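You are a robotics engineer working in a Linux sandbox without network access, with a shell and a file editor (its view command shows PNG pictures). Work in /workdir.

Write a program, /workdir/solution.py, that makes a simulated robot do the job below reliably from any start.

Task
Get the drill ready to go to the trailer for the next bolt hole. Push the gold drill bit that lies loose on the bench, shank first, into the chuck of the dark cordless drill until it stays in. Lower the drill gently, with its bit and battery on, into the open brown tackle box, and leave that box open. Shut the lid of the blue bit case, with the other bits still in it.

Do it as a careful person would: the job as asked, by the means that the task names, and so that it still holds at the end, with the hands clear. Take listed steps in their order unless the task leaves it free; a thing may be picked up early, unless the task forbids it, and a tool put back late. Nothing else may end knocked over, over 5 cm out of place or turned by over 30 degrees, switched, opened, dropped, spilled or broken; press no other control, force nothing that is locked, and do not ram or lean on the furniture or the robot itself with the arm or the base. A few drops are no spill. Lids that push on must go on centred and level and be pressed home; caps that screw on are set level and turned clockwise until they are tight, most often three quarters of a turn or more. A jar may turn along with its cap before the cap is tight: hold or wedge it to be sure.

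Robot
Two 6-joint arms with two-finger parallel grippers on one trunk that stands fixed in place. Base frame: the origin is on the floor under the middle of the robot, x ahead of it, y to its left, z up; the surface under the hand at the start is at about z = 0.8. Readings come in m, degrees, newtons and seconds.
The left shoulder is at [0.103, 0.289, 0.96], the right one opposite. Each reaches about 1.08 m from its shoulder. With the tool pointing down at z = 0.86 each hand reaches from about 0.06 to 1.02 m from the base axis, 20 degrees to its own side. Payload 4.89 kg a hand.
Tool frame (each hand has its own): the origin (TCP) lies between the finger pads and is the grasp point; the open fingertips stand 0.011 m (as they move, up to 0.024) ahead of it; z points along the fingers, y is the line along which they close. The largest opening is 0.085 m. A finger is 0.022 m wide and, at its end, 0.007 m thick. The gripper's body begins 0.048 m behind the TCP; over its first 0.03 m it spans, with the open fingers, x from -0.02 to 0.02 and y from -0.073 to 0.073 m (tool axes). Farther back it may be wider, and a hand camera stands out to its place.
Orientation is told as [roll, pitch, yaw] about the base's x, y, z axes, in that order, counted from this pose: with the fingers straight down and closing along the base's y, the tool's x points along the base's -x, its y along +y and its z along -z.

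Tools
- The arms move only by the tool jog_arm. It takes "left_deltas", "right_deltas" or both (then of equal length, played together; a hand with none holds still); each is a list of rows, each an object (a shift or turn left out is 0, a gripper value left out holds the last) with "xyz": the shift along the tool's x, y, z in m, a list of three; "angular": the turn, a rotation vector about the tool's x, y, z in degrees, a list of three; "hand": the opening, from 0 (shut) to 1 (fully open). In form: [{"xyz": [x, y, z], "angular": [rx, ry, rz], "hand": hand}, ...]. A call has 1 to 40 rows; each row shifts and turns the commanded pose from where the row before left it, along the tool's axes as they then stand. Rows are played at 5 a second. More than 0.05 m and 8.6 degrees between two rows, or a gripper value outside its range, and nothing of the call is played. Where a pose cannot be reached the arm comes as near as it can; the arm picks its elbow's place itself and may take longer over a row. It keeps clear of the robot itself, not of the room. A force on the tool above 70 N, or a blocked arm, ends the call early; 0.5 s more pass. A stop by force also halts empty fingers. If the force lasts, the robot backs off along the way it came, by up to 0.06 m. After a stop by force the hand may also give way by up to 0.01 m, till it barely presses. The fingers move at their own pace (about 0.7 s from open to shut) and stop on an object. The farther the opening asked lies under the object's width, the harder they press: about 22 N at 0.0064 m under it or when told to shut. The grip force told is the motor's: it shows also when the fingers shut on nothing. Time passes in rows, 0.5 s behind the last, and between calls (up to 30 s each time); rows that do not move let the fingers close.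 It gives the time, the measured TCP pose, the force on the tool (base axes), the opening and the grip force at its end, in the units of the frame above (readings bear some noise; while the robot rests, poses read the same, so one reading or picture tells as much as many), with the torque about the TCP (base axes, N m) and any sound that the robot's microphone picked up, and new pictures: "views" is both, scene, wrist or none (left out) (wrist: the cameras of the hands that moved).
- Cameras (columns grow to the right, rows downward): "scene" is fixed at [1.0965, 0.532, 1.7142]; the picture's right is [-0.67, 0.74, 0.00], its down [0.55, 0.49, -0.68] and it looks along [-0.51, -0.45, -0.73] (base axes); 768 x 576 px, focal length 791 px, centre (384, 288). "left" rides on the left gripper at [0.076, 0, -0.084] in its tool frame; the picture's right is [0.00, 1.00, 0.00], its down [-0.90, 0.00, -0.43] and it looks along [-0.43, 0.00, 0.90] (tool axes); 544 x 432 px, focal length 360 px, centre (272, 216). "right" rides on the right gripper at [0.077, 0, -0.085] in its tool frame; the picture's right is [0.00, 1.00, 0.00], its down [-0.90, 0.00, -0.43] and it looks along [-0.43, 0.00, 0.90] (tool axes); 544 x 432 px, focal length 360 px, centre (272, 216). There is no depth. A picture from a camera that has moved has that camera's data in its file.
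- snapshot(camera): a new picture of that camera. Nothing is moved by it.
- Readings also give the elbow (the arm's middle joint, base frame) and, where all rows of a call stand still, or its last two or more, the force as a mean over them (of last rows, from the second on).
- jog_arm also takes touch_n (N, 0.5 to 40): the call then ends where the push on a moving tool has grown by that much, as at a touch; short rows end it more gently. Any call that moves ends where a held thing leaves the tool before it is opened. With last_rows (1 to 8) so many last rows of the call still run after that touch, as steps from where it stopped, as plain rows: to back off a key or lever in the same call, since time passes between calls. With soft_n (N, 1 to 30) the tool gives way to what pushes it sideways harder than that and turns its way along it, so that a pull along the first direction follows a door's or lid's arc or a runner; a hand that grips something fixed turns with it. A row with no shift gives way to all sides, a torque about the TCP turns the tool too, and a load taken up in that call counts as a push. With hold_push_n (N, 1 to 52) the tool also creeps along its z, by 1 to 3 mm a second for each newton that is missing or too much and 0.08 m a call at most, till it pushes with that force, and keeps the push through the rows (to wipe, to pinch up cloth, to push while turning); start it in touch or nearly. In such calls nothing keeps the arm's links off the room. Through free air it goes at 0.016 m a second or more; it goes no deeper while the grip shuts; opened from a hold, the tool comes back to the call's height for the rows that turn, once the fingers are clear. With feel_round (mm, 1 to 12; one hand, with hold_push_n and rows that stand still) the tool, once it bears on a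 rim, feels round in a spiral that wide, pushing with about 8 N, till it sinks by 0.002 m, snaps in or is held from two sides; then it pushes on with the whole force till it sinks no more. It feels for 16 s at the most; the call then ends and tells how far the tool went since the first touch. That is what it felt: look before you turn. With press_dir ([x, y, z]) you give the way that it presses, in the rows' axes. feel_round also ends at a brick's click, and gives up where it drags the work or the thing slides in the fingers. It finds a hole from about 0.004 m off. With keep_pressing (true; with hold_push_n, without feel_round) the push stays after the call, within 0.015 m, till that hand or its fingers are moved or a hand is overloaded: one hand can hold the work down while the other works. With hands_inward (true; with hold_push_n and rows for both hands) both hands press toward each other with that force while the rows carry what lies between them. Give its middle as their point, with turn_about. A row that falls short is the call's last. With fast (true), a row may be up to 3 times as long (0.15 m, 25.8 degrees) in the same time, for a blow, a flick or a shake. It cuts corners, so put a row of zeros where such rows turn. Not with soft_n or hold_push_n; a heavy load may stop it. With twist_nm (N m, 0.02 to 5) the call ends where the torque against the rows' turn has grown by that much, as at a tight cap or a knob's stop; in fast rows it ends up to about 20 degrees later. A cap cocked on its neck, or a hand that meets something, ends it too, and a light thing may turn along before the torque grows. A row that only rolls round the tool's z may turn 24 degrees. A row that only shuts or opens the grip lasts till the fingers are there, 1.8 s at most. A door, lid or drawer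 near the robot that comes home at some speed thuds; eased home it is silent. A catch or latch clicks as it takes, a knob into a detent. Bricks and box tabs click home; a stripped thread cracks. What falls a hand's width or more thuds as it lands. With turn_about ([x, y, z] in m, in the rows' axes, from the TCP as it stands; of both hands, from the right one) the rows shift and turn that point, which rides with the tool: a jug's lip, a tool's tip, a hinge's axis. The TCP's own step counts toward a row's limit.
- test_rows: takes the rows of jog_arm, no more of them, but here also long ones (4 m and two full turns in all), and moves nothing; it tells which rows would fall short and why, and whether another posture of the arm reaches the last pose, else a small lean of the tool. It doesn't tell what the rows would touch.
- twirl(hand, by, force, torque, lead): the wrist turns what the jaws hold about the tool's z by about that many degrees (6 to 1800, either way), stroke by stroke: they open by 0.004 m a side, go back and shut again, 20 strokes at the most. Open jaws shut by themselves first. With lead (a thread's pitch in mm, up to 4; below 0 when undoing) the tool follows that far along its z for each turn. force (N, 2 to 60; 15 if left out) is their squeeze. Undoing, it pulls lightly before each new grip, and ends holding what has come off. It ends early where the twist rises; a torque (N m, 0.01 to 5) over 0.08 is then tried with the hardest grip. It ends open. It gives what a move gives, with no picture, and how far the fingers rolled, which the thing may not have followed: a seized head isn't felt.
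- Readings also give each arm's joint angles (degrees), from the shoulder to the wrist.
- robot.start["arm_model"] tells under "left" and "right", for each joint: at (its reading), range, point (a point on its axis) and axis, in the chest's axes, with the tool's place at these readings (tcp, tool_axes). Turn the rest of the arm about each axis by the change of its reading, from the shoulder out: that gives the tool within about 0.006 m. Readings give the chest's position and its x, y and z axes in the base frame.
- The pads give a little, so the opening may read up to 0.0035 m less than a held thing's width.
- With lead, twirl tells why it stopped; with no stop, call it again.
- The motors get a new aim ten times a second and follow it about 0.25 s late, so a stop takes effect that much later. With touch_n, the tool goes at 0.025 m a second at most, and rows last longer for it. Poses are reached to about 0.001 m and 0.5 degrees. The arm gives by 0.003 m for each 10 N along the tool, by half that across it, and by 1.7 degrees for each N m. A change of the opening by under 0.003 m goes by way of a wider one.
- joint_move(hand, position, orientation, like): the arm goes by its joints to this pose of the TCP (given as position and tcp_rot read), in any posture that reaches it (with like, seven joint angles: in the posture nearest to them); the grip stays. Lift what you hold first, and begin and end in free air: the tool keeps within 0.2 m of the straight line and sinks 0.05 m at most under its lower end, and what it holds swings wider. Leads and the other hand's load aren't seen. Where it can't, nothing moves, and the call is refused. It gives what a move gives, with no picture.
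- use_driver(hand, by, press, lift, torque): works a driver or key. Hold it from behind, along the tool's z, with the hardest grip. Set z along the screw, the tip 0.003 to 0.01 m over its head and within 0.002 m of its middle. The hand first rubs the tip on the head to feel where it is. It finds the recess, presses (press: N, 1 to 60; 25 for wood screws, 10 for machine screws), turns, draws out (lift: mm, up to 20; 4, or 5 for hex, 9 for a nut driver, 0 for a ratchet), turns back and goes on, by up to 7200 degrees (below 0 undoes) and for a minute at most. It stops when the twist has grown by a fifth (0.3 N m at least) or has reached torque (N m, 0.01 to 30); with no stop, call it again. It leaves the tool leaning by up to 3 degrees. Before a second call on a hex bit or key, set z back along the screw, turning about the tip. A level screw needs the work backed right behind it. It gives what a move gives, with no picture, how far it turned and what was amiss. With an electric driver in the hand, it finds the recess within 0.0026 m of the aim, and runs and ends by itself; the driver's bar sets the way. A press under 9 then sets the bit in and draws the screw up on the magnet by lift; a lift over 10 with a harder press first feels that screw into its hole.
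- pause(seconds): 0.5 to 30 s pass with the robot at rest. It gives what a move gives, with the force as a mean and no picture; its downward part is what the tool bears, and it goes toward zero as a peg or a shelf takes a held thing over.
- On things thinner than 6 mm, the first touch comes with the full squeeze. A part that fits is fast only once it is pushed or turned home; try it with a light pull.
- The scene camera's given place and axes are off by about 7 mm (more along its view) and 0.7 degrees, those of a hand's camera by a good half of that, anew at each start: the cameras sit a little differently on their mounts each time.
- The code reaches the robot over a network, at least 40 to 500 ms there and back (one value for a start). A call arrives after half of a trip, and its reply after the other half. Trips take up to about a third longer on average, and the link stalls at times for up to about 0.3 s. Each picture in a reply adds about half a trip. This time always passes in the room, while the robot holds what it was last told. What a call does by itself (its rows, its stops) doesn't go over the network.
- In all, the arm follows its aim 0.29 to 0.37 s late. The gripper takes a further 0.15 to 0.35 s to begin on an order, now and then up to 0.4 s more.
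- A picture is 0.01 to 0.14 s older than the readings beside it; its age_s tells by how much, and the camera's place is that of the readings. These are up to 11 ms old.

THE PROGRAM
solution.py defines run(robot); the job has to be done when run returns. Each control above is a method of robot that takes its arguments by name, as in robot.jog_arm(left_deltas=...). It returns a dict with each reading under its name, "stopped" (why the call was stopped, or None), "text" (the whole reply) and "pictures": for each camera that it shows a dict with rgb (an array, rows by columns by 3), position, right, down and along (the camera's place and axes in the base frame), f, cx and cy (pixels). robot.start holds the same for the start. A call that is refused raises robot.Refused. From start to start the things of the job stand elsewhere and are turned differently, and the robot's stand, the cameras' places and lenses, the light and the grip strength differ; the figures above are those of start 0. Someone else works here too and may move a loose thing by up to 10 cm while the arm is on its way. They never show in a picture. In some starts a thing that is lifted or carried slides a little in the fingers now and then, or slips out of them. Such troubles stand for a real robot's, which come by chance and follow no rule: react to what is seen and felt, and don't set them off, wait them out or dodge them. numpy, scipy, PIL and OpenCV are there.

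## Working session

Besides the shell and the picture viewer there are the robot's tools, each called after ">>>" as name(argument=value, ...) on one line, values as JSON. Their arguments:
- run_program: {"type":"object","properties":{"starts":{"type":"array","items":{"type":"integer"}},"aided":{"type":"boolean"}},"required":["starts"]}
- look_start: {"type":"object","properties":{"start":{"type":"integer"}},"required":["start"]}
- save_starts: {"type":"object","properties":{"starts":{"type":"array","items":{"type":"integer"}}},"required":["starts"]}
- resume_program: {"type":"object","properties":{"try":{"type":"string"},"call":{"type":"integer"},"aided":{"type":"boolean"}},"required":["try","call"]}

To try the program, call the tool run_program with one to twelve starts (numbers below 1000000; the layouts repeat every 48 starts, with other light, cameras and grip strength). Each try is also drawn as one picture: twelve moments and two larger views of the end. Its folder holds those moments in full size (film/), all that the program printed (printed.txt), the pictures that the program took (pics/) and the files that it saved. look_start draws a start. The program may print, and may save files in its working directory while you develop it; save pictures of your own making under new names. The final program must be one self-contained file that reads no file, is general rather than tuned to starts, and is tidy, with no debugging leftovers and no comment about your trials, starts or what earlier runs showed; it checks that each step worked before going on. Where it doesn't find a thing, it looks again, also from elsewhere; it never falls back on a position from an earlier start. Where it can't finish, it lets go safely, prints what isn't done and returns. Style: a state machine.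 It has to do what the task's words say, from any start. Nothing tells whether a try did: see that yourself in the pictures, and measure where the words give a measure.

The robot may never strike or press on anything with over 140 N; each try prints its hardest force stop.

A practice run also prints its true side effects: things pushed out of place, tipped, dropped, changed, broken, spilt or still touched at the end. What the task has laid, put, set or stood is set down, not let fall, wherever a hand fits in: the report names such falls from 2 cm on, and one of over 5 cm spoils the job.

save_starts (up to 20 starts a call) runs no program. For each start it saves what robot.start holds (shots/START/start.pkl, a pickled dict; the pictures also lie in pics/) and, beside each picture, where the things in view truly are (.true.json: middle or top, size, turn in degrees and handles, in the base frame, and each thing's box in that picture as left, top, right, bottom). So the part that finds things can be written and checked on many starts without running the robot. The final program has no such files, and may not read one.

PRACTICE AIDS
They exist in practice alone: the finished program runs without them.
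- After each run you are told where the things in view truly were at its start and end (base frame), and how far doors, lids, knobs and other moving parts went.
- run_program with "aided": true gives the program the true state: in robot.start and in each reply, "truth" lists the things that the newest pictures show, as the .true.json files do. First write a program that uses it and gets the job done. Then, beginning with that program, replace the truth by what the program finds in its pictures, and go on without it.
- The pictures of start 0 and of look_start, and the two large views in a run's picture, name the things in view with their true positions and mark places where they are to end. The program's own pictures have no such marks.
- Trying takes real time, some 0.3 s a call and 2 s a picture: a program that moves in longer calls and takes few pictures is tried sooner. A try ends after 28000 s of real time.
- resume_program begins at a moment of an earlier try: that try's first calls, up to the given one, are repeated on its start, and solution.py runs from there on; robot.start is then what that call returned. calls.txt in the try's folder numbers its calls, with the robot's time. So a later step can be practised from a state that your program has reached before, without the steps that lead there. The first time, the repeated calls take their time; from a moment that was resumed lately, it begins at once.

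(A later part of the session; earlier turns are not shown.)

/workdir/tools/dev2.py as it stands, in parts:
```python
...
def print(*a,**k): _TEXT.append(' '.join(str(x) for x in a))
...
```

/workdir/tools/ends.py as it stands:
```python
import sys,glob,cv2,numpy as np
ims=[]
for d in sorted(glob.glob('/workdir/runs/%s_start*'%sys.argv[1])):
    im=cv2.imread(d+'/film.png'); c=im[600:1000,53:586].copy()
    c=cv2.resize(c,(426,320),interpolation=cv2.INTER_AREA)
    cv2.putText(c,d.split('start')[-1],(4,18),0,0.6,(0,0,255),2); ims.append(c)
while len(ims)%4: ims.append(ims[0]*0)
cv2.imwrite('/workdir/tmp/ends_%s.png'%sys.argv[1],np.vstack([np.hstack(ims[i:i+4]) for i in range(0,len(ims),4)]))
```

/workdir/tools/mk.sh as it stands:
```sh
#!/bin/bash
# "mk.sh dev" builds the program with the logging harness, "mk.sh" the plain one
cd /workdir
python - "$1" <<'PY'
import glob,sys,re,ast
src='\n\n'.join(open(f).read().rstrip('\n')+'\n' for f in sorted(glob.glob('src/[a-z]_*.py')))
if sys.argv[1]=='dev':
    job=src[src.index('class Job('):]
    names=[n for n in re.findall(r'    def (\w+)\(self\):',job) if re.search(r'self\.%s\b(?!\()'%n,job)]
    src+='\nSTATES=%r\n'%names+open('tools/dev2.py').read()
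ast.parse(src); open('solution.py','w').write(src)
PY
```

>>> run_program(starts=[536471,322217,805619,806236,372911,237873,437598,304135,806330,591018,581467,415124])

```text
start 536471: the program ran to its end; ended at 630 s after 278 calls; force stops 0; side effects: none; picture: runs/055_start536471/film.png
truly, at the start (base frame, m): drill chuck middle [0.65, 0.099, 0.948], turned to -0.0 degrees (shut 0.0, open 360.0); black cordless drill middle [0.668, 0.07, 0.86], turned 31.0 degrees; tackle box top [0.972, -0.08, 0.804], turned -37.0 degrees; blue bit case lid middle [0.737, 0.352, 0.888], turned to 112.0 degrees (shut 0.0, open 112.0); drill clutch ring middle [0.644, 0.109, 0.913], turned to 0.0 degrees (shut 0.0, open 120.0); large drill bit middle [0.505, -0.01, 0.805], turned -135.0 degrees; drill trigger middle [0.667, 0.07, 0.886], slid to -0.0 (shut 0.0, open 0.008); drill speed switch middle [0.62, 0.148, 0.891], slid to 0.0 (shut 0.0, open 0.01); drill direction switch middle [0.659, 0.093, 0.873], slid to 0.005 (shut -0.005, open 0.005); drill battery middle [0.733, -0.039, 0.864], turned 31.0 degrees
truly, at the end (base frame, m): drill chuck middle [0.967, 0.002, 0.952], turned to 0.1 degrees (shut 0.0, open 360.0); black cordless drill middle [0.965, -0.032, 0.864], turned -5.0 degrees; blue bit case lid middle [0.815, 0.274, 0.826], turned to -0.0 degrees (shut 0.0, open 112.0)
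truly, parts that move: drill chuck turns from 0 (shut) to 360 (open) degrees: -0 at the start, -0 to 0.2 on the way, 0.1 at the end; blue bit case lid turns from 0 (shut) to 112 (open) degrees: 112 at the start, -0 to 112 on the way, -0 at the end; drill clutch ring turns from 0 (shut) to 120 (open) degrees: 0 at the start, 0 to 0 on the way, 0 at the end; drill trigger slides from 0 (shut) to 8 (open) mm: -0 at the start, -0 to -0 on the way, -0 at the end; drill speed switch slides from 0 (shut) to 10 (open) mm: 0 at the start, 0 to 0 on the way, 0 at the end; drill direction switch slides from -5 (shut) to 5 (open) mm: 5 at the start, 5 to 5 on the way, 5 at the end; blue bit case latch slides from 0 (shut) to 22 (open) mm: 0 at the start, 0 to 0 on the way, 0 at the end; tackle box lid turns from 0 (shut) to 98 (open) degrees: 98 at the start, 98 to 98 on the way, 98 at the end
The job is done.

start 322217: the program ran to its end; ended at 701 s after 288 calls; force stops 0; side effects: none; picture: runs/055_start322217/film.png
truly, at the start (base frame, m): drill chuck middle [0.754, 0.095, 0.948], turned to -0.0 degrees (shut 0.0, open 360.0); black cordless drill middle [0.72, 0.098, 0.86], turned -96.0 degrees; tackle box top [0.92, -0.134, 0.804], turned 41.0 degrees; blue bit case lid middle [0.702, 0.387, 0.888], turned to 112.0 degrees (shut 0.0, open 112.0); drill battery middle [0.594, 0.111, 0.864], turned -96.0 degrees; drill trigger middle [0.72, 0.098, 0.886], slid to -0.0 (shut 0.0, open 0.008); drill clutch ring middle [0.766, 0.094, 0.913], turned to 0.0 degrees (shut 0.0, open 120.0); drill direction switch middle [0.743, 0.091, 0.873], slid to 0.005 (shut -0.005, open 0.005); thickest drill bit middle [0.736, 0.274, 0.809], turned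 -135.0 degrees; thick drill bit middle [0.759, 0.29, 0.808], turned -135.0 degrees; blue bit case middle [0.776, 0.313, 0.811], turned -135.0 degrees; medium drill bit middle [0.785, 0.304, 0.807], turned -135.0 degrees; blue bit case latch middle [0.809, 0.226, 0.818], slid to 0.0 (shut 0.0, open 0.022); thin drill bit middle [0.807, 0.321, 0.806], turned -135.0 degrees
truly, at the end (base frame, m): drill chuck middle [0.992, -0.149, 0.952], turned to 0.2 degrees (shut 0.0, open 360.0); black cordless drill middle [0.958, -0.141, 0.864], turned -103.0 degrees; tackle box top [0.92, -0.134, 0.804], turned 41.0 degrees; blue bit case lid middle [0.78, 0.309, 0.826], turned to -0.0 degrees (shut 0.0, open 112.0)
truly, parts that move: drill chuck turns from 0 (shut) to 360 (open) degrees: -0 at the start, -0 to 0.3 on the way, 0.2 at the end; blue bit case lid turns from 0 (shut) to 112 (open) degrees: 112 at the start, -0 to 112 on the way, -0 at the end; drill trigger slides from 0 (shut) to 8 (open) mm: -0 at the start, -0 to -0 on the way, -0 at the end; drill clutch ring turns from 0 (shut) to 120 (open) degrees: 0 at the start, 0 to 0 on the way, -0 at the end; drill direction switch slides from -5 (shut) to 5 (open) mm: 5 at the start, 5 to 5 on the way, 5 at the end; blue bit case latch slides from 0 (shut) to 22 (open) mm: 0 at the start, 0 to 0 on the way, 0 at the end; tackle box lid turns from 0 (shut) to 98 (open) degrees: 98 at the start, 98 to 98 on the way, 98 at the end; drill speed switch slides from 0 (shut) to 10 (open) mm: 0 at the start, 0 to 0 on the way, 0 at the end
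The job is done.

start 805619: the program ran to its end; ended at 651 s after 296 calls; force stops 0; side effects: none; picture: runs/055_start805619/film.png
truly, at the start (base frame, m): drill chuck middle [0.411, 0.026, 0.948], turned to -0.0 degrees (shut 0.0, open 360.0); black cordless drill middle [0.433, 0.052, 0.86], turned 138.0 degrees; tackle box top [0.886, -0.132, 0.804], turned -106.0 degrees; blue bit case lid middle [0.702, 0.316, 0.888], turned to 112.0 degrees (shut 0.0, open 112.0); drill clutch ring middle [0.403, 0.017, 0.913], turned to 0.0 degrees (shut 0.0, open 120.0); drill battery middle [0.518, 0.146, 0.864], turned 138.0 degrees; drill speed switch middle [0.373, -0.016, 0.891], slid to 0.0 (shut 0.0, open 0.01); drill trigger middle [0.433, 0.051, 0.886], slid to -0.0 (shut 0.0, open 0.008); thickest drill bit middle [0.736, 0.203, 0.809], turned -135.0 degrees; drill direction switch middle [0.413, 0.037, 0.873], slid to 0.005 (shut -0.005, open 0.005); thick drill bit middle [0.759, 0.219, 0.808], turned -135.0 degrees; blue bit case middle [0.776, 0.243, 0.811], turned -135.0 degrees; medium drill bit middle [0.785, 0.233, 0.807], turned -135.0 degrees; thin drill bit middle [0.807, 0.251, 0.806], turned -135.0 degrees; large drill bit middle [0.47, -0.045, 0.805], turned -135.0 degrees; blue bit case latch middle [0.809, 0.155, 0.818], slid to 0.0 (shut 0.0, open 0.022)
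truly, at the end (base frame, m): drill chuck middle [0.956, -0.106, 0.952], turned to 0.4 degrees (shut 0.0, open 360.0); black cordless drill middle [0.925, -0.12, 0.864], turned -65.0 degrees; tackle box top [0.886, -0.132, 0.804], turned -106.0 degrees; blue bit case lid middle [0.78, 0.238, 0.826], turned to -0.0 degrees (shut 0.0, open 112.0)
truly, parts that move: drill chuck turns from 0 (shut) to 360 (open) degrees: -0 at the start, -0.1 to 0.4 on the way, 0.4 at the end; blue bit case lid turns from 0 (shut) to 112 (open) degrees: 112 at the start, -0 to 112 on the way, -0 at the end; drill clutch ring turns from 0 (shut) to 120 (open) degrees: 0 at the start, 0 to 0 on the way, 0 at the end; drill speed switch slides from 0 (shut) to 10 (open) mm: 0 at the start, 0 to 0 on the way, 0 at the end; drill trigger slides from 0 (shut) to 8 (open) mm: -0 at the start, -0 to -0 on the way, -0 at the end; drill direction switch slides from -5 (shut) to 5 (open) mm: 5 at the start, 5 to 5 on the way, 5 at the end; blue bit case latch slides from 0 (shut) to 22 (open) mm: 0 at the start, 0 to 0 on the way, 0 at the end; tackle box lid turns from 0 (shut) to 98 (open) degrees: 98 at the start, 98 to 98 on the way, 98 at the end
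The job is done.

start 806236: the program ran to its end; ended at 1044 s after 397 calls; force stops 0; side effects: none; picture: runs/055_start806236/film.png
truly, at the start (base frame, m): drill chuck middle [0.558, 0.042, 0.828], turned to 1.4 degrees (shut 0.0, open 360.0); black cordless drill middle [0.613, 0.12, 0.832], turned -175.0 degrees; blue bit case lid middle [0.703, 0.387, 0.888], turned to 111.9 degrees (shut 0.0, open 112.0); tackle box lid middle [0.709, -0.042, 1.136], turned to 98.0 degrees (shut 0.0, open 98.0); brown tackle box middle [0.778, -0.161, 0.895], turned 120.0 degrees; thickest drill bit middle [0.737, 0.274, 0.809], turned -135.0 degrees; thick drill bit middle [0.76, 0.29, 0.808], turned -135.0 degrees; blue bit case middle [0.777, 0.314, 0.811], turned -135.0 degrees; medium drill bit middle [0.786, 0.304, 0.807], turned -135.0 degrees; drill direction switch middle [0.585, 0.113, 0.835], slid to 0.005 (shut -0.005, open 0.005); thin drill bit middle [0.808, 0.322, 0.806], turned -135.0 degrees; drill speed switch middle [0.516, 0.111, 0.826], slid to 0.0 (shut 0.0, open 0.01)
truly, at the end (base frame, m): drill chuck middle [0.808, -0.093, 0.952], turned to 0.3 degrees (shut 0.0, open 360.0); black cordless drill middle [0.794, -0.124, 0.864], turned -24.0 degrees; tackle box top [0.78, -0.165, 0.804], turned 120.0 degrees; blue bit case lid middle [0.781, 0.31, 0.826], turned to -0.0 degrees (shut 0.0, open 112.0)
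truly, parts that move: drill chuck turns from 0 (shut) to 360 (open) degrees: 1.4 at the start, 0.2 to 1.4 on the way, 0.3 at the end; blue bit case lid turns from 0 (shut) to 112 (open) degrees: 111.9 at the start, -0 to 111.9 on the way, -0 at the end; tackle box lid turns from 0 (shut) to 98 (open) degrees: 98 at the start, 98 to 98 on the way, 98 at the end; drill direction switch slides from -5 (shut) to 5 (open) mm: 5 at the start, 5 to 5 on the way, 5 at the end; drill speed switch slides from 0 (shut) to 10 (open) mm: 0 at the start, 0 to 0 on the way, 0 at the end; blue bit case latch slides from 0 (shut) to 22 (open) mm: 0 at the start, 0 to 0 on the way, 0 at the end; drill trigger slides from 0 (shut) to 8 (open) mm: -0 at the start, -0 to -0 on the way, -0 at the end; drill clutch ring turns from 0 (shut) to 120 (open) degrees: 0 at the start, 0 to 0 on the way, 0 at the end
The job is done.

start 372911: the program ran to its end; ended at 742 s after 280 calls; force stops 0; side effects: none; picture: runs/055_start372911/film.png
truly, at the start (base frame, m): drill chuck middle [0.632, 0.073, 0.948], turned to -0.0 degrees (shut 0.0, open 360.0); black cordless drill middle [0.612, 0.1, 0.86], turned -142.0 degrees; blue bit case lid middle [0.702, 0.316, 0.888], turned to 112.0 degrees (shut 0.0, open 112.0); tackle box lid middle [0.702, -0.074, 1.136], turned to 98.0 degrees (shut 0.0, open 98.0); drill battery middle [0.534, 0.2, 0.864], turned -142.0 degrees; drill trigger middle [0.612, 0.099, 0.886], slid to -0.0 (shut 0.0, open 0.008); drill clutch ring middle [0.64, 0.063, 0.913], turned to 0.0 degrees (shut 0.0, open 120.0); drill direction switch middle [0.623, 0.077, 0.873], slid to 0.005 (shut -0.005, open 0.005); drill speed switch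 middle [0.668, 0.028, 0.891], slid to 0.0 (shut 0.0, open 0.01); large drill bit middle [0.47, -0.045, 0.805], turned -135.0 degrees; thickest drill bit middle [0.736, 0.203, 0.809], turned -135.0 degrees; thick drill bit middle [0.759, 0.219, 0.808], turned -135.0 degrees
truly, at the end (base frame, m): drill chuck middle [0.808, -0.072, 0.952], turned to 5.9 degrees (shut 0.0, open 360.0); black cordless drill middle [0.811, -0.106, 0.864], turned 5.0 degrees; blue bit case lid middle [0.78, 0.238, 0.826], turned to -0.0 degrees (shut 0.0, open 112.0)
truly, parts that move: drill chuck turns from 0 (shut) to 360 (open) degrees: -0 at the start, -0.3 to 5.9 on the way, 5.9 at the end; blue bit case lid turns from 0 (shut) to 112 (open) degrees: 112 at the start, -0 to 112 on the way, -0 at the end; tackle box lid turns from 0 (shut) to 98 (open) degrees: 98 at the start, 98 to 98 on the way, 98 at the end; drill trigger slides from 0 (shut) to 8 (open) mm: -0 at the start, -0 to -0 on the way, -0 at the end; drill clutch ring turns from 0 (shut) to 120 (open) degrees: 0 at the start, 0 to 0 on the way, 0 at the end; drill direction switch slides from -5 (shut) to 5 (open) mm: 5 at the start, 5 to 5 on the way, 5 at the end; drill speed switch slides from 0 (shut) to 10 (open) mm: 0 at the start, 0 to 0 on the way, 0 at the end; blue bit case latch slides from 0 (shut) to 22 (open) mm: 0 at the start, 0 to 0 on the way, 0 at the end
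The job is done.

start 237873: the program ran to its end; ended at 1052 s after 406 calls; force stops 0; side effects: none; picture: runs/055_start237873/film.png
truly, at the start (base frame, m): drill chuck middle [0.627, -0.05, 0.828], turned to -2.0 degrees (shut 0.0, open 360.0); black cordless drill middle [0.65, 0.042, 0.832], turned -154.0 degrees; tackle box top [0.761, -0.234, 0.804], turned 178.0 degrees; blue bit case lid middle [0.739, 0.282, 0.888], turned to 112.0 degrees (shut 0.0, open 112.0); tackle box lid middle [0.619, -0.228, 1.136], turned to 98.0 degrees (shut 0.0, open 98.0); large drill bit middle [0.505, -0.081, 0.805], turned -135.0 degrees; brown tackle box middle [0.757, -0.233, 0.895], turned 178.0 degrees; drill clutch ring middle [0.611, -0.017, 0.828], turned to 0.0 degrees (shut 0.0, open 120.0); drill speed switch middle [0.563, -0.001, 0.826], slid to 0.0 (shut 0.0, open 0.01); drill direction switch middle [0.627, 0.026, 0.835], slid to 0.005 (shut -0.005, open 0.005); drill trigger middle [0.653, 0.016, 0.831], slid to -0.0 (shut 0.0, open 0.008); thickest drill bit middle [0.773, 0.168, 0.809], turned -135.0 degrees; thick drill bit middle [0.796, 0.185, 0.808], turned -135.0 degrees; blue bit case middle [0.813, 0.208, 0.811], turned -135.0 degrees; medium drill bit middle [0.821, 0.199, 0.807], turned -135.0 degrees; thin drill bit middle [0.844, 0.216, 0.806], turned -135.0 degrees
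truly, at the end (base frame, m): drill chuck middle [0.81, -0.177, 0.952], turned to 0.2 degrees (shut 0.0, open 360.0); black cordless drill middle [0.788, -0.203, 0.864], turned -39.0 degrees; tackle box top [0.761, -0.234, 0.804], turned 178.0 degrees; blue bit case lid middle [0.817, 0.204, 0.826], turned to -0.0 degrees (shut 0.0, open 112.0)
truly, parts that move: drill chuck turns from 0 (shut) to 360 (open) degrees: -2 at the start, -2 to 0.6 on the way, 0.2 at the end; blue bit case lid turns from 0 (shut) to 112 (open) degrees: 112 at the start, -0 to 112 on the way, -0 at the end; tackle box lid turns from 0 (shut) to 98 (open) degrees: 98 at the start, 98 to 98 on the way, 98 at the end; drill clutch ring turns from 0 (shut) to 120 (open) degrees: 0 at the start, 0 to 0 on the way, 0 at the end; drill speed switch slides from 0 (shut) to 10 (open) mm: 0 at the start, 0 to 0 on the way, 0 at the end; drill direction switch slides from -5 (shut) to 5 (open) mm: 5 at the start, 5 to 5 on the way, 5 at the end; drill trigger slides from 0 (shut) to 8 (open) mm: -0 at the start, -0 to -0 on the way, -0 at the end; blue bit case latch slides from 0 (shut) to 22 (open) mm: 0 at the start, 0 to 0 on the way, 0 at the end
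The job is done.

start 437598: the program ran to its end; ended at 988 s after 469 calls; force stops 0; side effects: none; picture: runs/055_start437598/film.png
truly, at the start (base frame, m): drill chuck middle [0.517, 0.112, 0.828], turned to 1.4 degrees (shut 0.0, open 360.0); black cordless drill middle [0.602, 0.155, 0.832], turned 157.0 degrees; tackle box top [0.952, -0.154, 0.804], turned 25.0 degrees; blue bit case lid middle [0.773, 0.316, 0.888], turned to 112.0 degrees (shut 0.0, open 112.0); large drill bit middle [0.54, -0.045, 0.805], turned -135.0 degrees; drill clutch ring middle [0.532, 0.146, 0.828], turned to 0.0 degrees (shut 0.0, open 120.0); drill speed switch middle [0.513, 0.193, 0.826], slid to 0.0 (shut 0.0, open 0.01); drill trigger middle [0.584, 0.136, 0.831], slid to -0.0 (shut 0.0, open 0.008); drill direction switch middle [0.575, 0.162, 0.835], slid to 0.0049 (shut -0.005, open 0.005); drill battery middle [0.693, 0.067, 0.838], turned 157.0 degrees
truly, at the end (base frame, m): drill chuck middle [1.019, -0.182, 0.952], turned to -0.3 degrees (shut 0.0, open 360.0); black cordless drill middle [0.989, -0.166, 0.864], turned -118.0 degrees; tackle box top [0.952, -0.154, 0.804], turned 25.0 degrees; blue bit case lid middle [0.851, 0.238, 0.826], turned to -0.0 degrees (shut 0.0, open 112.0)
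truly, parts that move: drill chuck turns from 0 (shut) to 360 (open) degrees: 1.4 at the start, -0.6 to 1.4 on the way, -0.3 at the end; blue bit case lid turns from 0 (shut) to 112 (open) degrees: 112 at the start, -0 to 112 on the way, -0 at the end; drill clutch ring turns from 0 (shut) to 120 (open) degrees: 0 at the start, 0 to 0 on the way, 0 at the end; drill speed switch slides from 0 (shut) to 10 (open) mm: 0 at the start, 0 to 0 on the way, 0 at the end; drill trigger slides from 0 (shut) to 8 (open) mm: -0 at the start, -0 to -0 on the way, -0 at the end; drill direction switch slides from -5 (shut) to 5 (open) mm: 4.9 at the start, 4.9 to 5 on the way, 5 at the end; blue bit case latch slides from 0 (shut) to 22 (open) mm: 0 at the start, 0 to 0 on the way, 0 at the end; tackle box lid turns from 0 (shut) to 98 (open) degrees: 98 at the start, 98 to 98 on the way, 98 at the end
The job is done.

start 304135: the program ran to its end; ended at 641 s after 295 calls; force stops 0; side effects: none; picture: runs/055_start304135/film.png
truly, at the start (base frame, m): drill chuck middle [0.594, 0.055, 0.948], turned to -0.0 degrees (shut 0.0, open 360.0); black cordless drill middle [0.582, 0.023, 0.86], turned -20.0 degrees; tackle box top [0.746, -0.261, 0.804], turned 54.0 degrees; blue bit case lid middle [0.702, 0.246, 0.888], turned to 112.0 degrees (shut 0.0, open 112.0); drill clutch ring middle [0.598, 0.066, 0.913], turned to 0.0 degrees (shut 0.0, open 120.0); drill speed switch middle [0.613, 0.109, 0.891], slid to 0.0 (shut 0.0, open 0.01); tackle box lid middle [0.829, -0.145, 1.136], turned to 98.0 degrees (shut 0.0, open 98.0); drill battery middle [0.539, -0.096, 0.864], turned -20.0 degrees; drill trigger middle [0.582, 0.024, 0.886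], slid to -0.0 (shut 0.0, open 0.008); drill direction switch middle [0.595, 0.044, 0.873], slid to 0.005 (shut -0.005, open 0.005); brown tackle box middle [0.748, -0.258, 0.895], turned 54.0 degrees; large drill bit middle [0.47, -0.116, 0.805], turned -135.0 degrees; thickest drill bit middle [0.736, 0.132, 0.809], turned -135.0 degrees; thick drill bit middle [0.759, 0.148, 0.808], turned -135.0 degrees; blue bit case middle [0.776, 0.172, 0.811], turned -135.0 degrees; medium drill bit middle [0.785, 0.163, 0.807], turned -135.0 degrees
truly, at the end (base frame, m): drill chuck middle [0.814, -0.258, 0.952], turned to 0.2 degrees (shut 0.0, open 360.0); black cordless drill middle [0.78, -0.257, 0.864], turned -90.0 degrees; blue bit case lid middle [0.78, 0.168, 0.826], turned to -0.0 degrees (shut 0.0, open 112.0)
truly, parts that move: drill chuck turns from 0 (shut) to 360 (open) degrees: -0 at the start, -0 to 0.6 on the way, 0.2 at the end; blue bit case lid turns from 0 (shut) to 112 (open) degrees: 112 at the start, -0 to 112 on the way, -0 at the end; drill clutch ring turns from 0 (shut) to 120 (open) degrees: 0 at the start, 0 to 0 on the way, 0 at the end; drill speed switch slides from 0 (shut) to 10 (open) mm: 0 at the start, 0 to 0 on the way, 0 at the end; tackle box lid turns from 0 (shut) to 98 (open) degrees: 98 at the start, 98 to 98 on the way, 98 at the end; drill trigger slides from 0 (shut) to 8 (open) mm: -0 at the start, -0 to -0 on the way, -0 at the end; drill direction switch slides from -5 (shut) to 5 (open) mm: 5 at the start, 5 to 5 on the way, 5 at the end; blue bit case latch slides from 0 (shut) to 22 (open) mm: 0 at the start, 0 to 0 on the way, 0 at the end
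The job is done.

start 806330: the program ran to its end; ended at 763 s after 323 calls; force stops 0; side effects: none; picture: runs/055_start806330/film.png
truly, at the start (base frame, m): drill chuck middle [0.473, 0.253, 0.948], turned to -0.0 degrees (shut 0.0, open 360.0); black cordless drill middle [0.485, 0.221, 0.86], turned 20.0 degrees; tackle box top [0.694, -0.115, 0.804], turned 134.0 degrees; blue bit case lid middle [0.702, 0.387, 0.888], turned to 112.0 degrees (shut 0.0, open 112.0); brown tackle box middle [0.692, -0.112, 0.895], turned 134.0 degrees; tackle box lid middle [0.596, -0.012, 1.136], turned to 98.0 degrees (shut 0.0, open 98.0); drill speed switch middle [0.454, 0.307, 0.891], slid to 0.0 (shut 0.0, open 0.01); drill clutch ring middle [0.469, 0.264, 0.913], turned to 0.0 degrees (shut 0.0, open 120.0); drill direction switch middle [0.481, 0.246, 0.873], slid to 0.005 (shut -0.005, open 0.005); drill trigger middle [0.485, 0.222, 0.886], slid to -0.0 (shut 0.0, open 0.008); large drill bit middle [0.47, 0.025, 0.805], turned -135.0 degrees
truly, at the end (base frame, m): drill chuck middle [0.703, -0.039, 0.952], turned to 0.1 degrees (shut 0.0, open 360.0); black cordless drill middle [0.697, -0.073, 0.864], turned -11.0 degrees; blue bit case lid middle [0.78, 0.309, 0.826], turned to -0.0 degrees (shut 0.0, open 112.0)
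truly, parts that move: drill chuck turns from 0 (shut) to 360 (open) degrees: -0 at the start, -0.7 to 0.1 on the way, 0.1 at the end; blue bit case lid turns from 0 (shut) to 112 (open) degrees: 112 at the start, -0 to 112 on the way, -0 at the end; tackle box lid turns from 0 (shut) to 98 (open) degrees: 98 at the start, 98 to 98 on the way, 98 at the end; drill speed switch slides from 0 (shut) to 10 (open) mm: 0 at the start, 0 to 0 on the way, 0 at the end; drill clutch ring turns from 0 (shut) to 120 (open) degrees: 0 at the start, 0 to 0 on the way, 0 at the end; drill direction switch slides from -5 (shut) to 5 (open) mm: 5 at the start, 5 to 5 on the way, 5 at the end; drill trigger slides from 0 (shut) to 8 (open) mm: -0 at the start, -0 to -0 on the way, -0 at the end; blue bit case latch slides from 0 (shut) to 22 (open) mm: 0 at the start, 0 to 0 on the way, -0 at the end
The job is done.

start 591018: the program ran to its end; ended at 610 s after 269 calls; force stops 0; side effects: none; picture: runs/055_start591018/film.png
truly, at the start (base frame, m): drill chuck middle [0.49, 0.102, 0.948], turned to -0.0 degrees (shut 0.0, open 360.0); black cordless drill middle [0.461, 0.084, 0.86], turned -58.0 degrees; tackle box top [0.778, -0.202, 0.804], turned -140.0 degrees; blue bit case lid middle [0.702, 0.316, 0.888], turned to 112.0 degrees (shut 0.0, open 112.0); tackle box lid middle [0.669, -0.293, 1.136], turned to 98.0 degrees (shut 0.0, open 98.0); drill clutch ring middle [0.5, 0.109, 0.913], turned to 0.0 degrees (shut 0.0, open 120.0); drill trigger middle [0.462, 0.085, 0.886], slid to -0.0 (shut 0.0, open 0.008); drill speed switch middle [0.538, 0.133, 0.891], slid to 0.0 (shut 0.0, open 0.01); drill direction switch middle [0.484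, 0.093, 0.873], slid to 0.005 (shut -0.005, open 0.005); drill battery middle [0.354, 0.017, 0.864], turned -58.0 degrees; large drill bit middle [0.47, -0.045, 0.805], turned -135.0 degrees; thickest drill bit middle [0.736, 0.203, 0.809], turned -135.0 degrees; brown tackle box middle [0.775, -0.205, 0.895], turned -140.0 degrees; thick drill bit middle [0.759, 0.219, 0.808], turned -135.0 degrees
truly, at the end (base frame, m): drill chuck middle [0.777, -0.279, 0.952], turned to 0.1 degrees (shut 0.0, open 360.0); black cordless drill middle [0.777, -0.245, 0.864], turned -180.0 degrees; blue bit case lid middle [0.78, 0.238, 0.826], turned to -0.0 degrees (shut 0.0, open 112.0)
truly, parts that move: drill chuck turns from 0 (shut) to 360 (open) degrees: -0 at the start, -0 to 0.1 on the way, 0.1 at the end; blue bit case lid turns from 0 (shut) to 112 (open) degrees: 112 at the start, -0 to 112 on the way, -0 at the end; tackle box lid turns from 0 (shut) to 98 (open) degrees: 98 at the start, 98 to 98 on the way, 98 at the end; drill clutch ring turns from 0 (shut) to 120 (open) degrees: 0 at the start, 0 to 0 on the way, 0 at the end; drill trigger slides from 0 (shut) to 8 (open) mm: -0 at the start, -0 to -0 on the way, -0 at the end; drill speed switch slides from 0 (shut) to 10 (open) mm: 0 at the start, 0 to 0 on the way, 0 at the end; drill direction switch slides from -5 (shut) to 5 (open) mm: 5 at the start, 5 to 5 on the way, 5 at the end; blue bit case latch slides from 0 (shut) to 22 (open) mm: 0 at the start, 0 to 0 on the way, -0 at the end
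The job is done.

start 581467: the program ran to its end; ended at 676 s after 284 calls; force stops 0; side effects: none; picture: runs/055_start581467/film.png
truly, at the start (base frame, m): drill chuck middle [0.544, 0.128, 0.948], turned to -0.0 degrees (shut 0.0, open 360.0); black cordless drill middle [0.51, 0.131, 0.86], turned -94.0 degrees; tackle box top [0.823, 0.02, 0.804], turned 142.0 degrees; blue bit case lid middle [0.702, 0.387, 0.888], turned to 112.0 degrees (shut 0.0, open 112.0); tackle box lid middle [0.711, 0.108, 1.136], turned to 98.0 degrees (shut 0.0, open 98.0); brown tackle box middle [0.819, 0.023, 0.895], turned 142.0 degrees; drill clutch ring middle [0.556, 0.127, 0.913], turned to 0.0 degrees (shut 0.0, open 120.0); drill trigger middle [0.51, 0.131, 0.886], slid to -0.0 (shut 0.0, open 0.008); drill speed switch middle [0.601, 0.124, 0.891], slid to 0.0 (shut 0.0, open 0.01); drill direction switch middle [0.534, 0.124, 0.873], slid to 0.005 (shut -0.005, open 0.005); large drill bit middle [0.47, 0.025, 0.805], turned -135.0 degrees
truly, at the end (base frame, m): drill chuck middle [0.823, 0.094, 0.952], turned to 0.3 degrees (shut 0.0, open 360.0); black cordless drill middle [0.821, 0.06, 0.864], turned -3.0 degrees; tackle box top [0.823, 0.02, 0.804], turned 142.0 degrees; blue bit case lid middle [0.78, 0.309, 0.826], turned to -0.0 degrees (shut 0.0, open 112.0)
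truly, parts that move: drill chuck turns from 0 (shut) to 360 (open) degrees: -0 at the start, -0 to 0.7 on the way, 0.3 at the end; blue bit case lid turns from 0 (shut) to 112 (open) degrees: 112 at the start, -0 to 112 on the way, -0 at the end; tackle box lid turns from 0 (shut) to 98 (open) degrees: 98 at the start, 98 to 98 on the way, 98 at the end; drill clutch ring turns from 0 (shut) to 120 (open) degrees: 0 at the start, 0 to 0 on the way, 0 at the end; drill trigger slides from 0 (shut) to 8 (open) mm: -0 at the start, -0 to -0 on the way, -0 at the end; drill speed switch slides from 0 (shut) to 10 (open) mm: 0 at the start, 0 to 0 on the way, 0 at the end; drill direction switch slides from -5 (shut) to 5 (open) mm: 5 at the start, 5 to 5 on the way, 5 at the end; blue bit case latch slides from 0 (shut) to 22 (open) mm: 0.1 at the start, 0 to 0.1 on the way, 0 at the end
The job is done.

start 415124: the program ran to its end; ended at 677 s after 274 calls; force stops 0; side effects: none; picture: runs/055_start415124/film.png
truly, at the start (base frame, m): drill chuck middle [0.397, 0.14, 0.948], turned to -0.0 degrees (shut 0.0, open 360.0); black cordless drill middle [0.427, 0.125, 0.86], turned 62.0 degrees; tackle box top [0.656, -0.132, 0.804], turned 43.0 degrees; blue bit case lid middle [0.667, 0.352, 0.888], turned to 112.0 degrees (shut 0.0, open 112.0); brown tackle box middle [0.659, -0.129, 0.895], turned 43.0 degrees; tackle box lid middle [0.76, -0.034, 1.136], turned to 98.0 degrees (shut 0.0, open 98.0); drill battery middle [0.539, 0.066, 0.864], turned 62.0 degrees; drill clutch ring middle [0.386, 0.146, 0.913], turned to 0.0 degrees (shut 0.0, open 120.0); large drill bit middle [0.434, -0.01, 0.805], turned -135.0 degrees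; drill speed switch middle [0.346, 0.167, 0.891], slid to 0.0 (shut 0.0, open 0.01); thickest drill bit middle [0.701, 0.238, 0.809], turned -135.0 degrees
truly, at the end (base frame, m): drill chuck middle [0.729, -0.14, 0.952], turned to -0.1 degrees (shut 0.0, open 360.0); black cordless drill middle [0.695, -0.134, 0.864], turned -101.0 degrees; blue bit case lid middle [0.745, 0.274, 0.826], turned to -0.0 degrees (shut 0.0, open 112.0)
truly, parts that move: drill chuck turns from 0 (shut) to 360 (open) degrees: -0 at the start, -0.1 to 0.2 on the way, -0.1 at the end; blue bit case lid turns from 0 (shut) to 112 (open) degrees: 112 at the start, -0 to 112 on the way, -0 at the end; tackle box lid turns from 0 (shut) to 98 (open) degrees: 98 at the start, 98 to 98 on the way, 98 at the end; drill clutch ring turns from 0 (shut) to 120 (open) degrees: 0 at the start, 0 to 0 on the way, 0 at the end; drill speed switch slides from 0 (shut) to 10 (open) mm: 0 at the start, 0 to 0 on the way, 0 at the end; drill trigger slides from 0 (shut) to 8 (open) mm: -0 at the start, -0 to -0 on the way, -0 at the end; drill direction switch slides from -5 (shut) to 5 (open) mm: 5 at the start, 5 to 5 on the way, 5 at the end; blue bit case latch slides from 0 (shut) to 22 (open) mm: 0 at the start, 0 to 0 on the way, -0 at the end
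The job is done.
```

```bash
cd /workdir; python3 tools/ends.py 055; cat tools/dev2.py
```

```text
# ---------------- development harness (not part of the final file) ----------------
import pickle, time, traceback, builtins
_TEXT=[]
def print(*a,**k): _TEXT.append(' '.join(str(x) for x in a))
np.set_printoptions(precision=2,suppress=True,linewidth=200)
def show(F): return '%s %s'%(np.round(F[:3,3]*1000,1),np.round(Rotation.from_matrix(F[:3,:3]).as_rotvec(degrees=True),1))
def drill_truth(T):
    c=T['drill chuck']; a=unit(c['axis']); m=np.array(c['pivot']); b=np.array(T['drill battery']['centre'])
    y=m-b; y=unit(y-a*(y@a)); return pose(m,np.column_stack([np.cross(y,a),y,a]))
class Tap:
    def __init__(s,robot): s.r=robot; s.n=0; s.T={}; s.last=None; s.Refused=robot.Refused; s.start=robot.start; s.job=None
    def __getattr__(s,k):
        f=getattr(s.r,k)
        def g(**kw):
            r=f(**kw); s.n+=1; s.last=r
            if r.get('stopped'):
                print('   [%d] stop:'%s.n,r['stopped'][:110])
                h='left' if 'left_deltas' in kw else 'right'
                print('        touch_n',kw.get('touch_n'),'f',np.array(r[h+'_ft_force']),'tq',np.array(r[h+'_torque']),'w',r[h+'_gripper_width'],'g',r[h+'_grip_force'],'q',np.array(r[h+'_joint angles']))
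            LOG.append(dict(kind='call',n=s.n,name=k,kw=kw,r={a:b for a,b in r.items() if a not in('pictures',)}))
            for l in r['text'].split('\n'):
                if l.startswith('heard'): print('   [%d]'%s.n,l)
            for t in r.get('truth') or []:
                o=s.T.get(t['name']); key='centre' if 'centre' in t else 'top'
                if o and not s.job.stowed and t['name'] in('large drill bit','black cordless drill','blue bit case','tackle box','brown tackle box') and key in o and (s.job.load is None or t['name'] not in ('large drill bit','black cordless drill')):
                    d=np.subtract(t[key],o[key])
                    if np.abs(d).max()>0.0025: print('   [%d] TRUE MOVE'%s.n,t['name'],d*1000,o.get('yaw'),t.get('yaw'))
                s.T[t['name']]=t
            return r
        return g
LOG=[]
def _errors(job):
    T=job.robot.T; S=job.scene; out=[]
    if S is None: return ''
    B=T.get('tackle box')
    if B: out.append('box %s %.1f'%((np.array(S.box.place[:2])-B['top'][:2])*1000,(S.box.place[2]-B['yaw']+180)%360-180))
    L=T.get('blue bit case lid')
    if L: out.append('case %s lid %.1f/%.1f'%((np.array(S.case.place[:2])-L['pivot'][:2])*1000,S.case.place[3],L['now']))
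    if 'drill chuck' in T and 'drill battery' in T: out.append('drill%d %s'%(S.drill.rest,show(inverse(drill_truth(T))@(job.load_frame() if job.holds('drill') else S.drill.frame))))
    b=T.get('large drill bit')
    if b and (S.bit is not None or job.holds('bit')): out.append('bit %s'%((apply(job.load_frame() if job.holds('bit') else S.bit.frame,0.058*EZ)-b['centre'])*1000))
    out.append('sup '+' '.join('%.2f'%t.support for t in (S.wood,S.box,S.case,S.drill,S.bit) if t is not None))
    return ' | '.join(out)
def _wrap(name):
    f=getattr(Job,name)
    def g(s,*a,**k):
        print('[%d] t=%.0f %s'%(s.robot.n,s.reading['time_s'],name),flush=True); t=time.process_time()
        LOG.append(dict(kind='state',name=name,n=s.robot.n,state=pickle.dumps(_state(s))))
        try: r=f(s,*a,**k)
        except Setback: raise
        except Exception: print('Traceback',traceback.format_exc()[-900:]); raise
        if s.load is not None and s.robot.T: s.robot.snapshot(camera='scene')
        print('     ',_errors(s),'cpu %.0f'%(time.process_time()-t)); return r
    setattr(Job,name,g)
def _plain(o):
    if isinstance(o,(Thing,Scene,Load,Hold,Grip)): return (type(o).__name__,{k:_plain(v) for k,v in o.__dict__.items()})
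    return o
def _state(s):
    d={k:_plain(v) for k,v in s.__dict__.items() if k not in('robot','reading','cameras','calibration')}
    d['cams']={h:(c.mount,c.cast) for h,c in s.cameras.items()}; d['tools']={h:s.tool(h) for h in HANDS}; d['openings']={h:s.opening(h) for h in HANDS}; return d
for _n in STATES: _wrap(_n)
_look=Job.look
def _logged(s,hand):
    v=_look(s,hand); r=s.robot.last; p=r['pictures'][hand]
    LOG.append(dict(kind='view',n=s.robot.n,camera=hand,pic={k:x for k,x in p.items() if k!='rgb'},png=cv2.imencode('.png',v.rgb)[1],tools={h:s.tool(h) for h in HANDS},truth=r.get('truth'),opening={h:s.opening(h) for h in HANDS},state=pickle.dumps(_state(s))))
    return v
Job.look=_logged
_hole=hole_in
_J=[]
def hole_in(view,chuck):
    r=_hole(view,chuck); F=drill_truth(_J[0].robot.T) if 'drill chuck' in _J[0].robot.T and 'drill battery' in _J[0].robot.T else chuck
    print('      # hole',apply(inverse(F),r[0])*1000,'c %.2f cos %.2f'%(r[1],unit(r[0]-view.frame[:3,3])@chuck[:3,2])); return r
_sees=Job.sees_bit_in_chuck
def _sees_logged(s,views):
    n=s.robot.n; r=_sees(s,views); print('      # sign',r,s.robot.n-n,np.array([bit_sign(s.scene.drill.frame,v,s.hulls_but('drill')) for v in views])); return r
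Job.sees_bit_in_chuck=_sees_logged
_push=Job.push_in
def _push_logged(s,hand,axis,n,steps):
    k=s.robot.n; r=_push(s,hand,axis,n,steps); F=s.scene.drill.frame
    print('      # push',n,'steps',s.robot.n-k,'end',apply(inverse(F),(s.load_frame() if s.load else s.tool(hand))[:3,3])*1000,'f',s.reading[hand+'_mean force']@F[:3,:3],'grip',hand,s.reading[hand+'_grip_force']); return r
Job.push_in=_push_logged
_jog=Job.jog
def _jogged(s,hand,rows,**k):
    r=_jog(s,hand,rows,**k)
    if 'feel_round' in k: print('   FEEL',r)
    return r
Job.jog=_jogged
def run(robot):
    tap=Tap(robot); job=tap.job=Job(tap); _J[:]=[job]
    for t in robot.start.get('truth') or []: tap.T[t['name']]=t
    try: job.run()
    except Exception: print(traceback.format_exc()[-1500:])
    print('calls',tap.n,'setbacks',job.setbacks,'t %.0f'%job.reading['time_s'])
    pickle.dump(LOG,open('log.pkl','wb')); open('log.txt','w').write('\n'.join(_TEXT)+'\n')
    builtins.print(' / '.join(l.strip()[:90] for l in _TEXT if l.startswith(('Setback','The job','Not done','calls','Traceback')))[-450:])
```

View /workdir/tmp/ends_055.png

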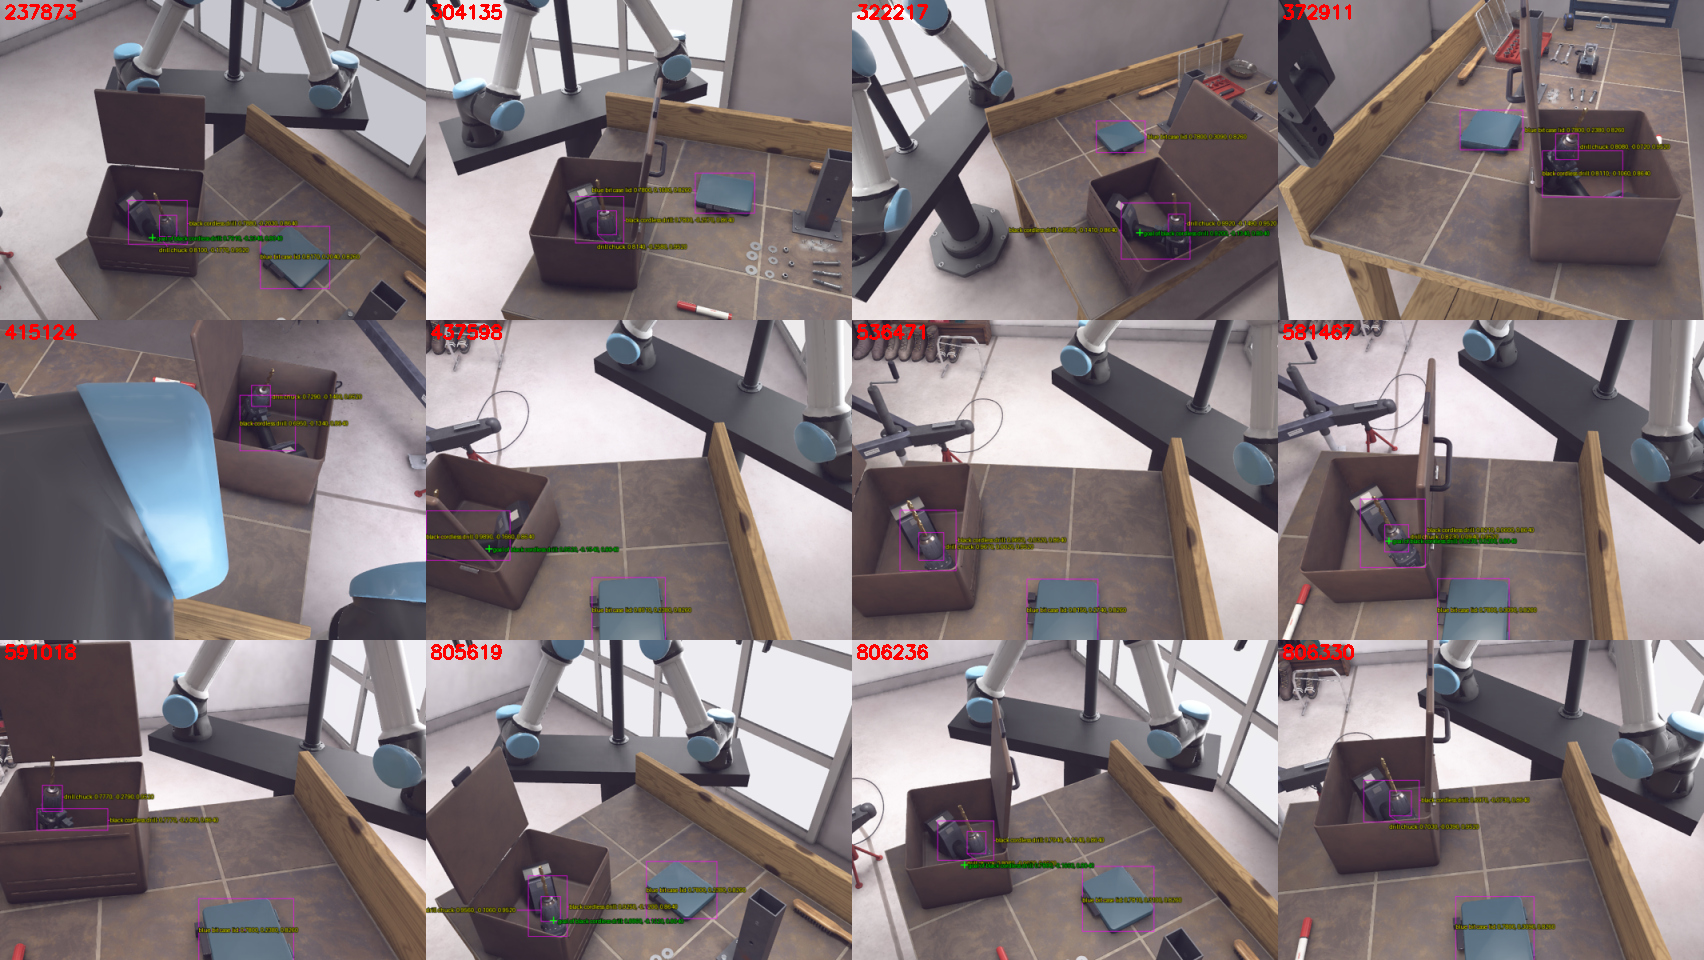

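```bash
cd /workdir; python3 - <<'E'
p='tools/dev2.py'; s=open(p).read()
s=s.replace("                s.T[t['name']]=t\n            return r","                if o and t['name']=='drill chuck' and abs(t['now']-o['now'])>0.5: print('   [%d] CHUCK'%s.n,o['now'],t['now'])\n                s.T[t['name']]=t\n            return r")
open(p,'w').write(s)
E
tools/mk.sh dev; grep -n CHUCK\' solution.py; python3 - <<'E'
from PIL import Image
im=Image.open('/workdir/runs/055_start437598/film.png'); print(im.size)
E
ls runs/055_start437598/film runs/055_start437598/pics | tail -30
```

```text
2145:                if o and t['name']=='drill chuck' and abs(t['now']-o['now'])>0.5: print('   [%d] CHUCK'%s.n,o['now'],t['now'])
(1280, 1000)
420_right.json
420_right.png
424_right.json
424_right.png
428_right.json
428_right.png
436_left.json
436_left.png
447_right.json
447_right.png
458_left.json
458_left.png
460_right.json
460_right.png
478_left.json
478_left.png
483_left.json
483_left.png
487_left.json
487_left.png
491_right.json
491_right.png
495_right.json
495_right.png
499_right.json
499_right.png
507_left.json
507_left.png
518_right.json
518_right.png
```

>>> run_program(starts=[372911,418521], aided=true)

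```text
start 372911: the program ran to its end; ended at 733 s after 283 calls; force stops 0; side effects: none; picture: runs/056_start372911/film.png
truly, at the start (base frame, m): drill chuck middle [0.632, 0.073, 0.948], turned to -0.0 degrees (shut 0.0, open 360.0); black cordless drill middle [0.612, 0.1, 0.86], turned -142.0 degrees; blue bit case lid middle [0.702, 0.316, 0.888], turned to 112.0 degrees (shut 0.0, open 112.0); tackle box lid middle [0.702, -0.074, 1.136], turned to 98.0 degrees (shut 0.0, open 98.0); drill battery middle [0.534, 0.2, 0.864], turned -142.0 degrees; drill trigger middle [0.612, 0.099, 0.886], slid to -0.0 (shut 0.0, open 0.008); drill clutch ring middle [0.64, 0.063, 0.913], turned to 0.0 degrees (shut 0.0, open 120.0); drill direction switch middle [0.623, 0.077, 0.873], slid to 0.005 (shut -0.005, open 0.005); drill speed switch middle [0.668, 0.028, 0.891], slid to 0.0 (shut 0.0, open 0.01); large drill bit middle [0.47, -0.045, 0.805], turned -135.0 degrees; thickest drill bit middle [0.736, 0.203, 0.809], turned -135.0 degrees; thick drill bit middle [0.759, 0.219, 0.808], turned -135.0 degrees
truly, at the end (base frame, m): drill chuck middle [0.81, -0.075, 0.952], turned to 3.0 degrees (shut 0.0, open 360.0); black cordless drill middle [0.813, -0.109, 0.864], turned 5.0 degrees; blue bit case lid middle [0.78, 0.238, 0.826], turned to -0.0 degrees (shut 0.0, open 112.0)
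truly, parts that move: drill chuck turns from 0 (shut) to 360 (open) degrees: -0 at the start, -0.4 to 3 on the way, 3 at the end; blue bit case lid turns from 0 (shut) to 112 (open) degrees: 112 at the start, -0 to 112 on the way, -0 at the end; tackle box lid turns from 0 (shut) to 98 (open) degrees: 98 at the start, 98 to 98 on the way, 98 at the end; drill trigger slides from 0 (shut) to 8 (open) mm: -0 at the start, -0 to -0 on the way, -0 at the end; drill clutch ring turns from 0 (shut) to 120 (open) degrees: 0 at the start, 0 to 0 on the way, 0 at the end; drill direction switch slides from -5 (shut) to 5 (open) mm: 5 at the start, 5 to 5 on the way, 5 at the end; drill speed switch slides from 0 (shut) to 10 (open) mm: 0 at the start, 0 to 0 on the way, 0 at the end; blue bit case latch slides from 0 (shut) to 22 (open) mm: 0 at the start, 0 to 0 on the way, 0 at the end
The job is done. / calls 283 setbacks 0 t 733

start 418521: the program ran to its end; ended at 1027 s after 452 calls; force stops 0; side effects: none; picture: runs/056_start418521/film.png
truly, at the start (base frame, m): drill chuck middle [0.484, 0.163, 0.948], turned to -0.0 degrees (shut 0.0, open 360.0); black cordless drill middle [0.483, 0.129, 0.86], turned -1.0 degrees; blue bit case lid middle [0.667, 0.352, 0.888], turned to 112.0 degrees (shut 0.0, open 112.0); tackle box lid middle [0.665, -0.105, 1.136], turned to 98.0 degrees (shut 0.0, open 98.0); drill speed switch middle [0.485, 0.22, 0.891], slid to 0.0 (shut 0.0, open 0.01); drill clutch ring middle [0.484, 0.175, 0.913], turned to 0.0 degrees (shut 0.0, open 120.0); drill direction switch middle [0.489, 0.153, 0.873], slid to 0.005 (shut -0.005, open 0.005); drill battery middle [0.482, 0.002, 0.864], turned -1.0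 degrees; brown tackle box middle [0.793, -0.157, 0.895], turned 158.0 degrees; thickest drill bit middle [0.701, 0.238, 0.809], turned -135.0 degrees; thick drill bit middle [0.724, 0.255, 0.808], turned -135.0 degrees; large drill bit middle [0.434, -0.01, 0.805], turned -135.0 degrees; blue bit case middle [0.74, 0.278, 0.811], turned -135.0 degrees; medium drill bit middle [0.75, 0.269, 0.807], turned -135.0 degrees; thin drill bit middle [0.772, 0.286, 0.806], turned -135.0 degrees; thinnest drill bit middle [0.795, 0.302, 0.806], turned -135.0 degrees
truly, at the end (base frame, m): drill chuck middle [0.772, -0.09, 0.952], turned to 13.2 degrees (shut 0.0, open 360.0); black cordless drill middle [0.78, -0.123, 0.864], turned 13.0 degrees; blue bit case lid middle [0.745, 0.274, 0.826], turned to -0.0 degrees (shut 0.0, open 112.0)
truly, parts that move: drill chuck turns from 0 (shut) to 360 (open) degrees: -0 at the start, -0 to 13.2 on the way, 13.2 at the end; blue bit case lid turns from 0 (shut) to 112 (open) degrees: 112 at the start, -0 to 112 on the way, -0 at the end; tackle box lid turns from 0 (shut) to 98 (open) degrees: 98 at the start, 98 to 98 on the way, 98 at the end; drill speed switch slides from 0 (shut) to 10 (open) mm: 0 at the start, 0 to 0 on the way, 0 at the end; drill clutch ring turns from 0 (shut) to 120 (open) degrees: 0 at the start, 0 to 0 on the way, 0 at the end; drill direction switch slides from -5 (shut) to 5 (open) mm: 5 at the start, 5 to 5 on the way, 5 at the end; drill trigger slides from 0 (shut) to 8 (open) mm: -0 at the start, -0 to -0 on the way, -0 at the end; blue bit case latch slides from 0 (shut) to 22 (open) mm: 0 at the start, 0 to 0 on the way, 0 at the end
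Setback: stopped in row 15 (right hand): the held thing left the tool; the commanded pose  / The job is done. / calls 452 setbacks 1 t 1027
```

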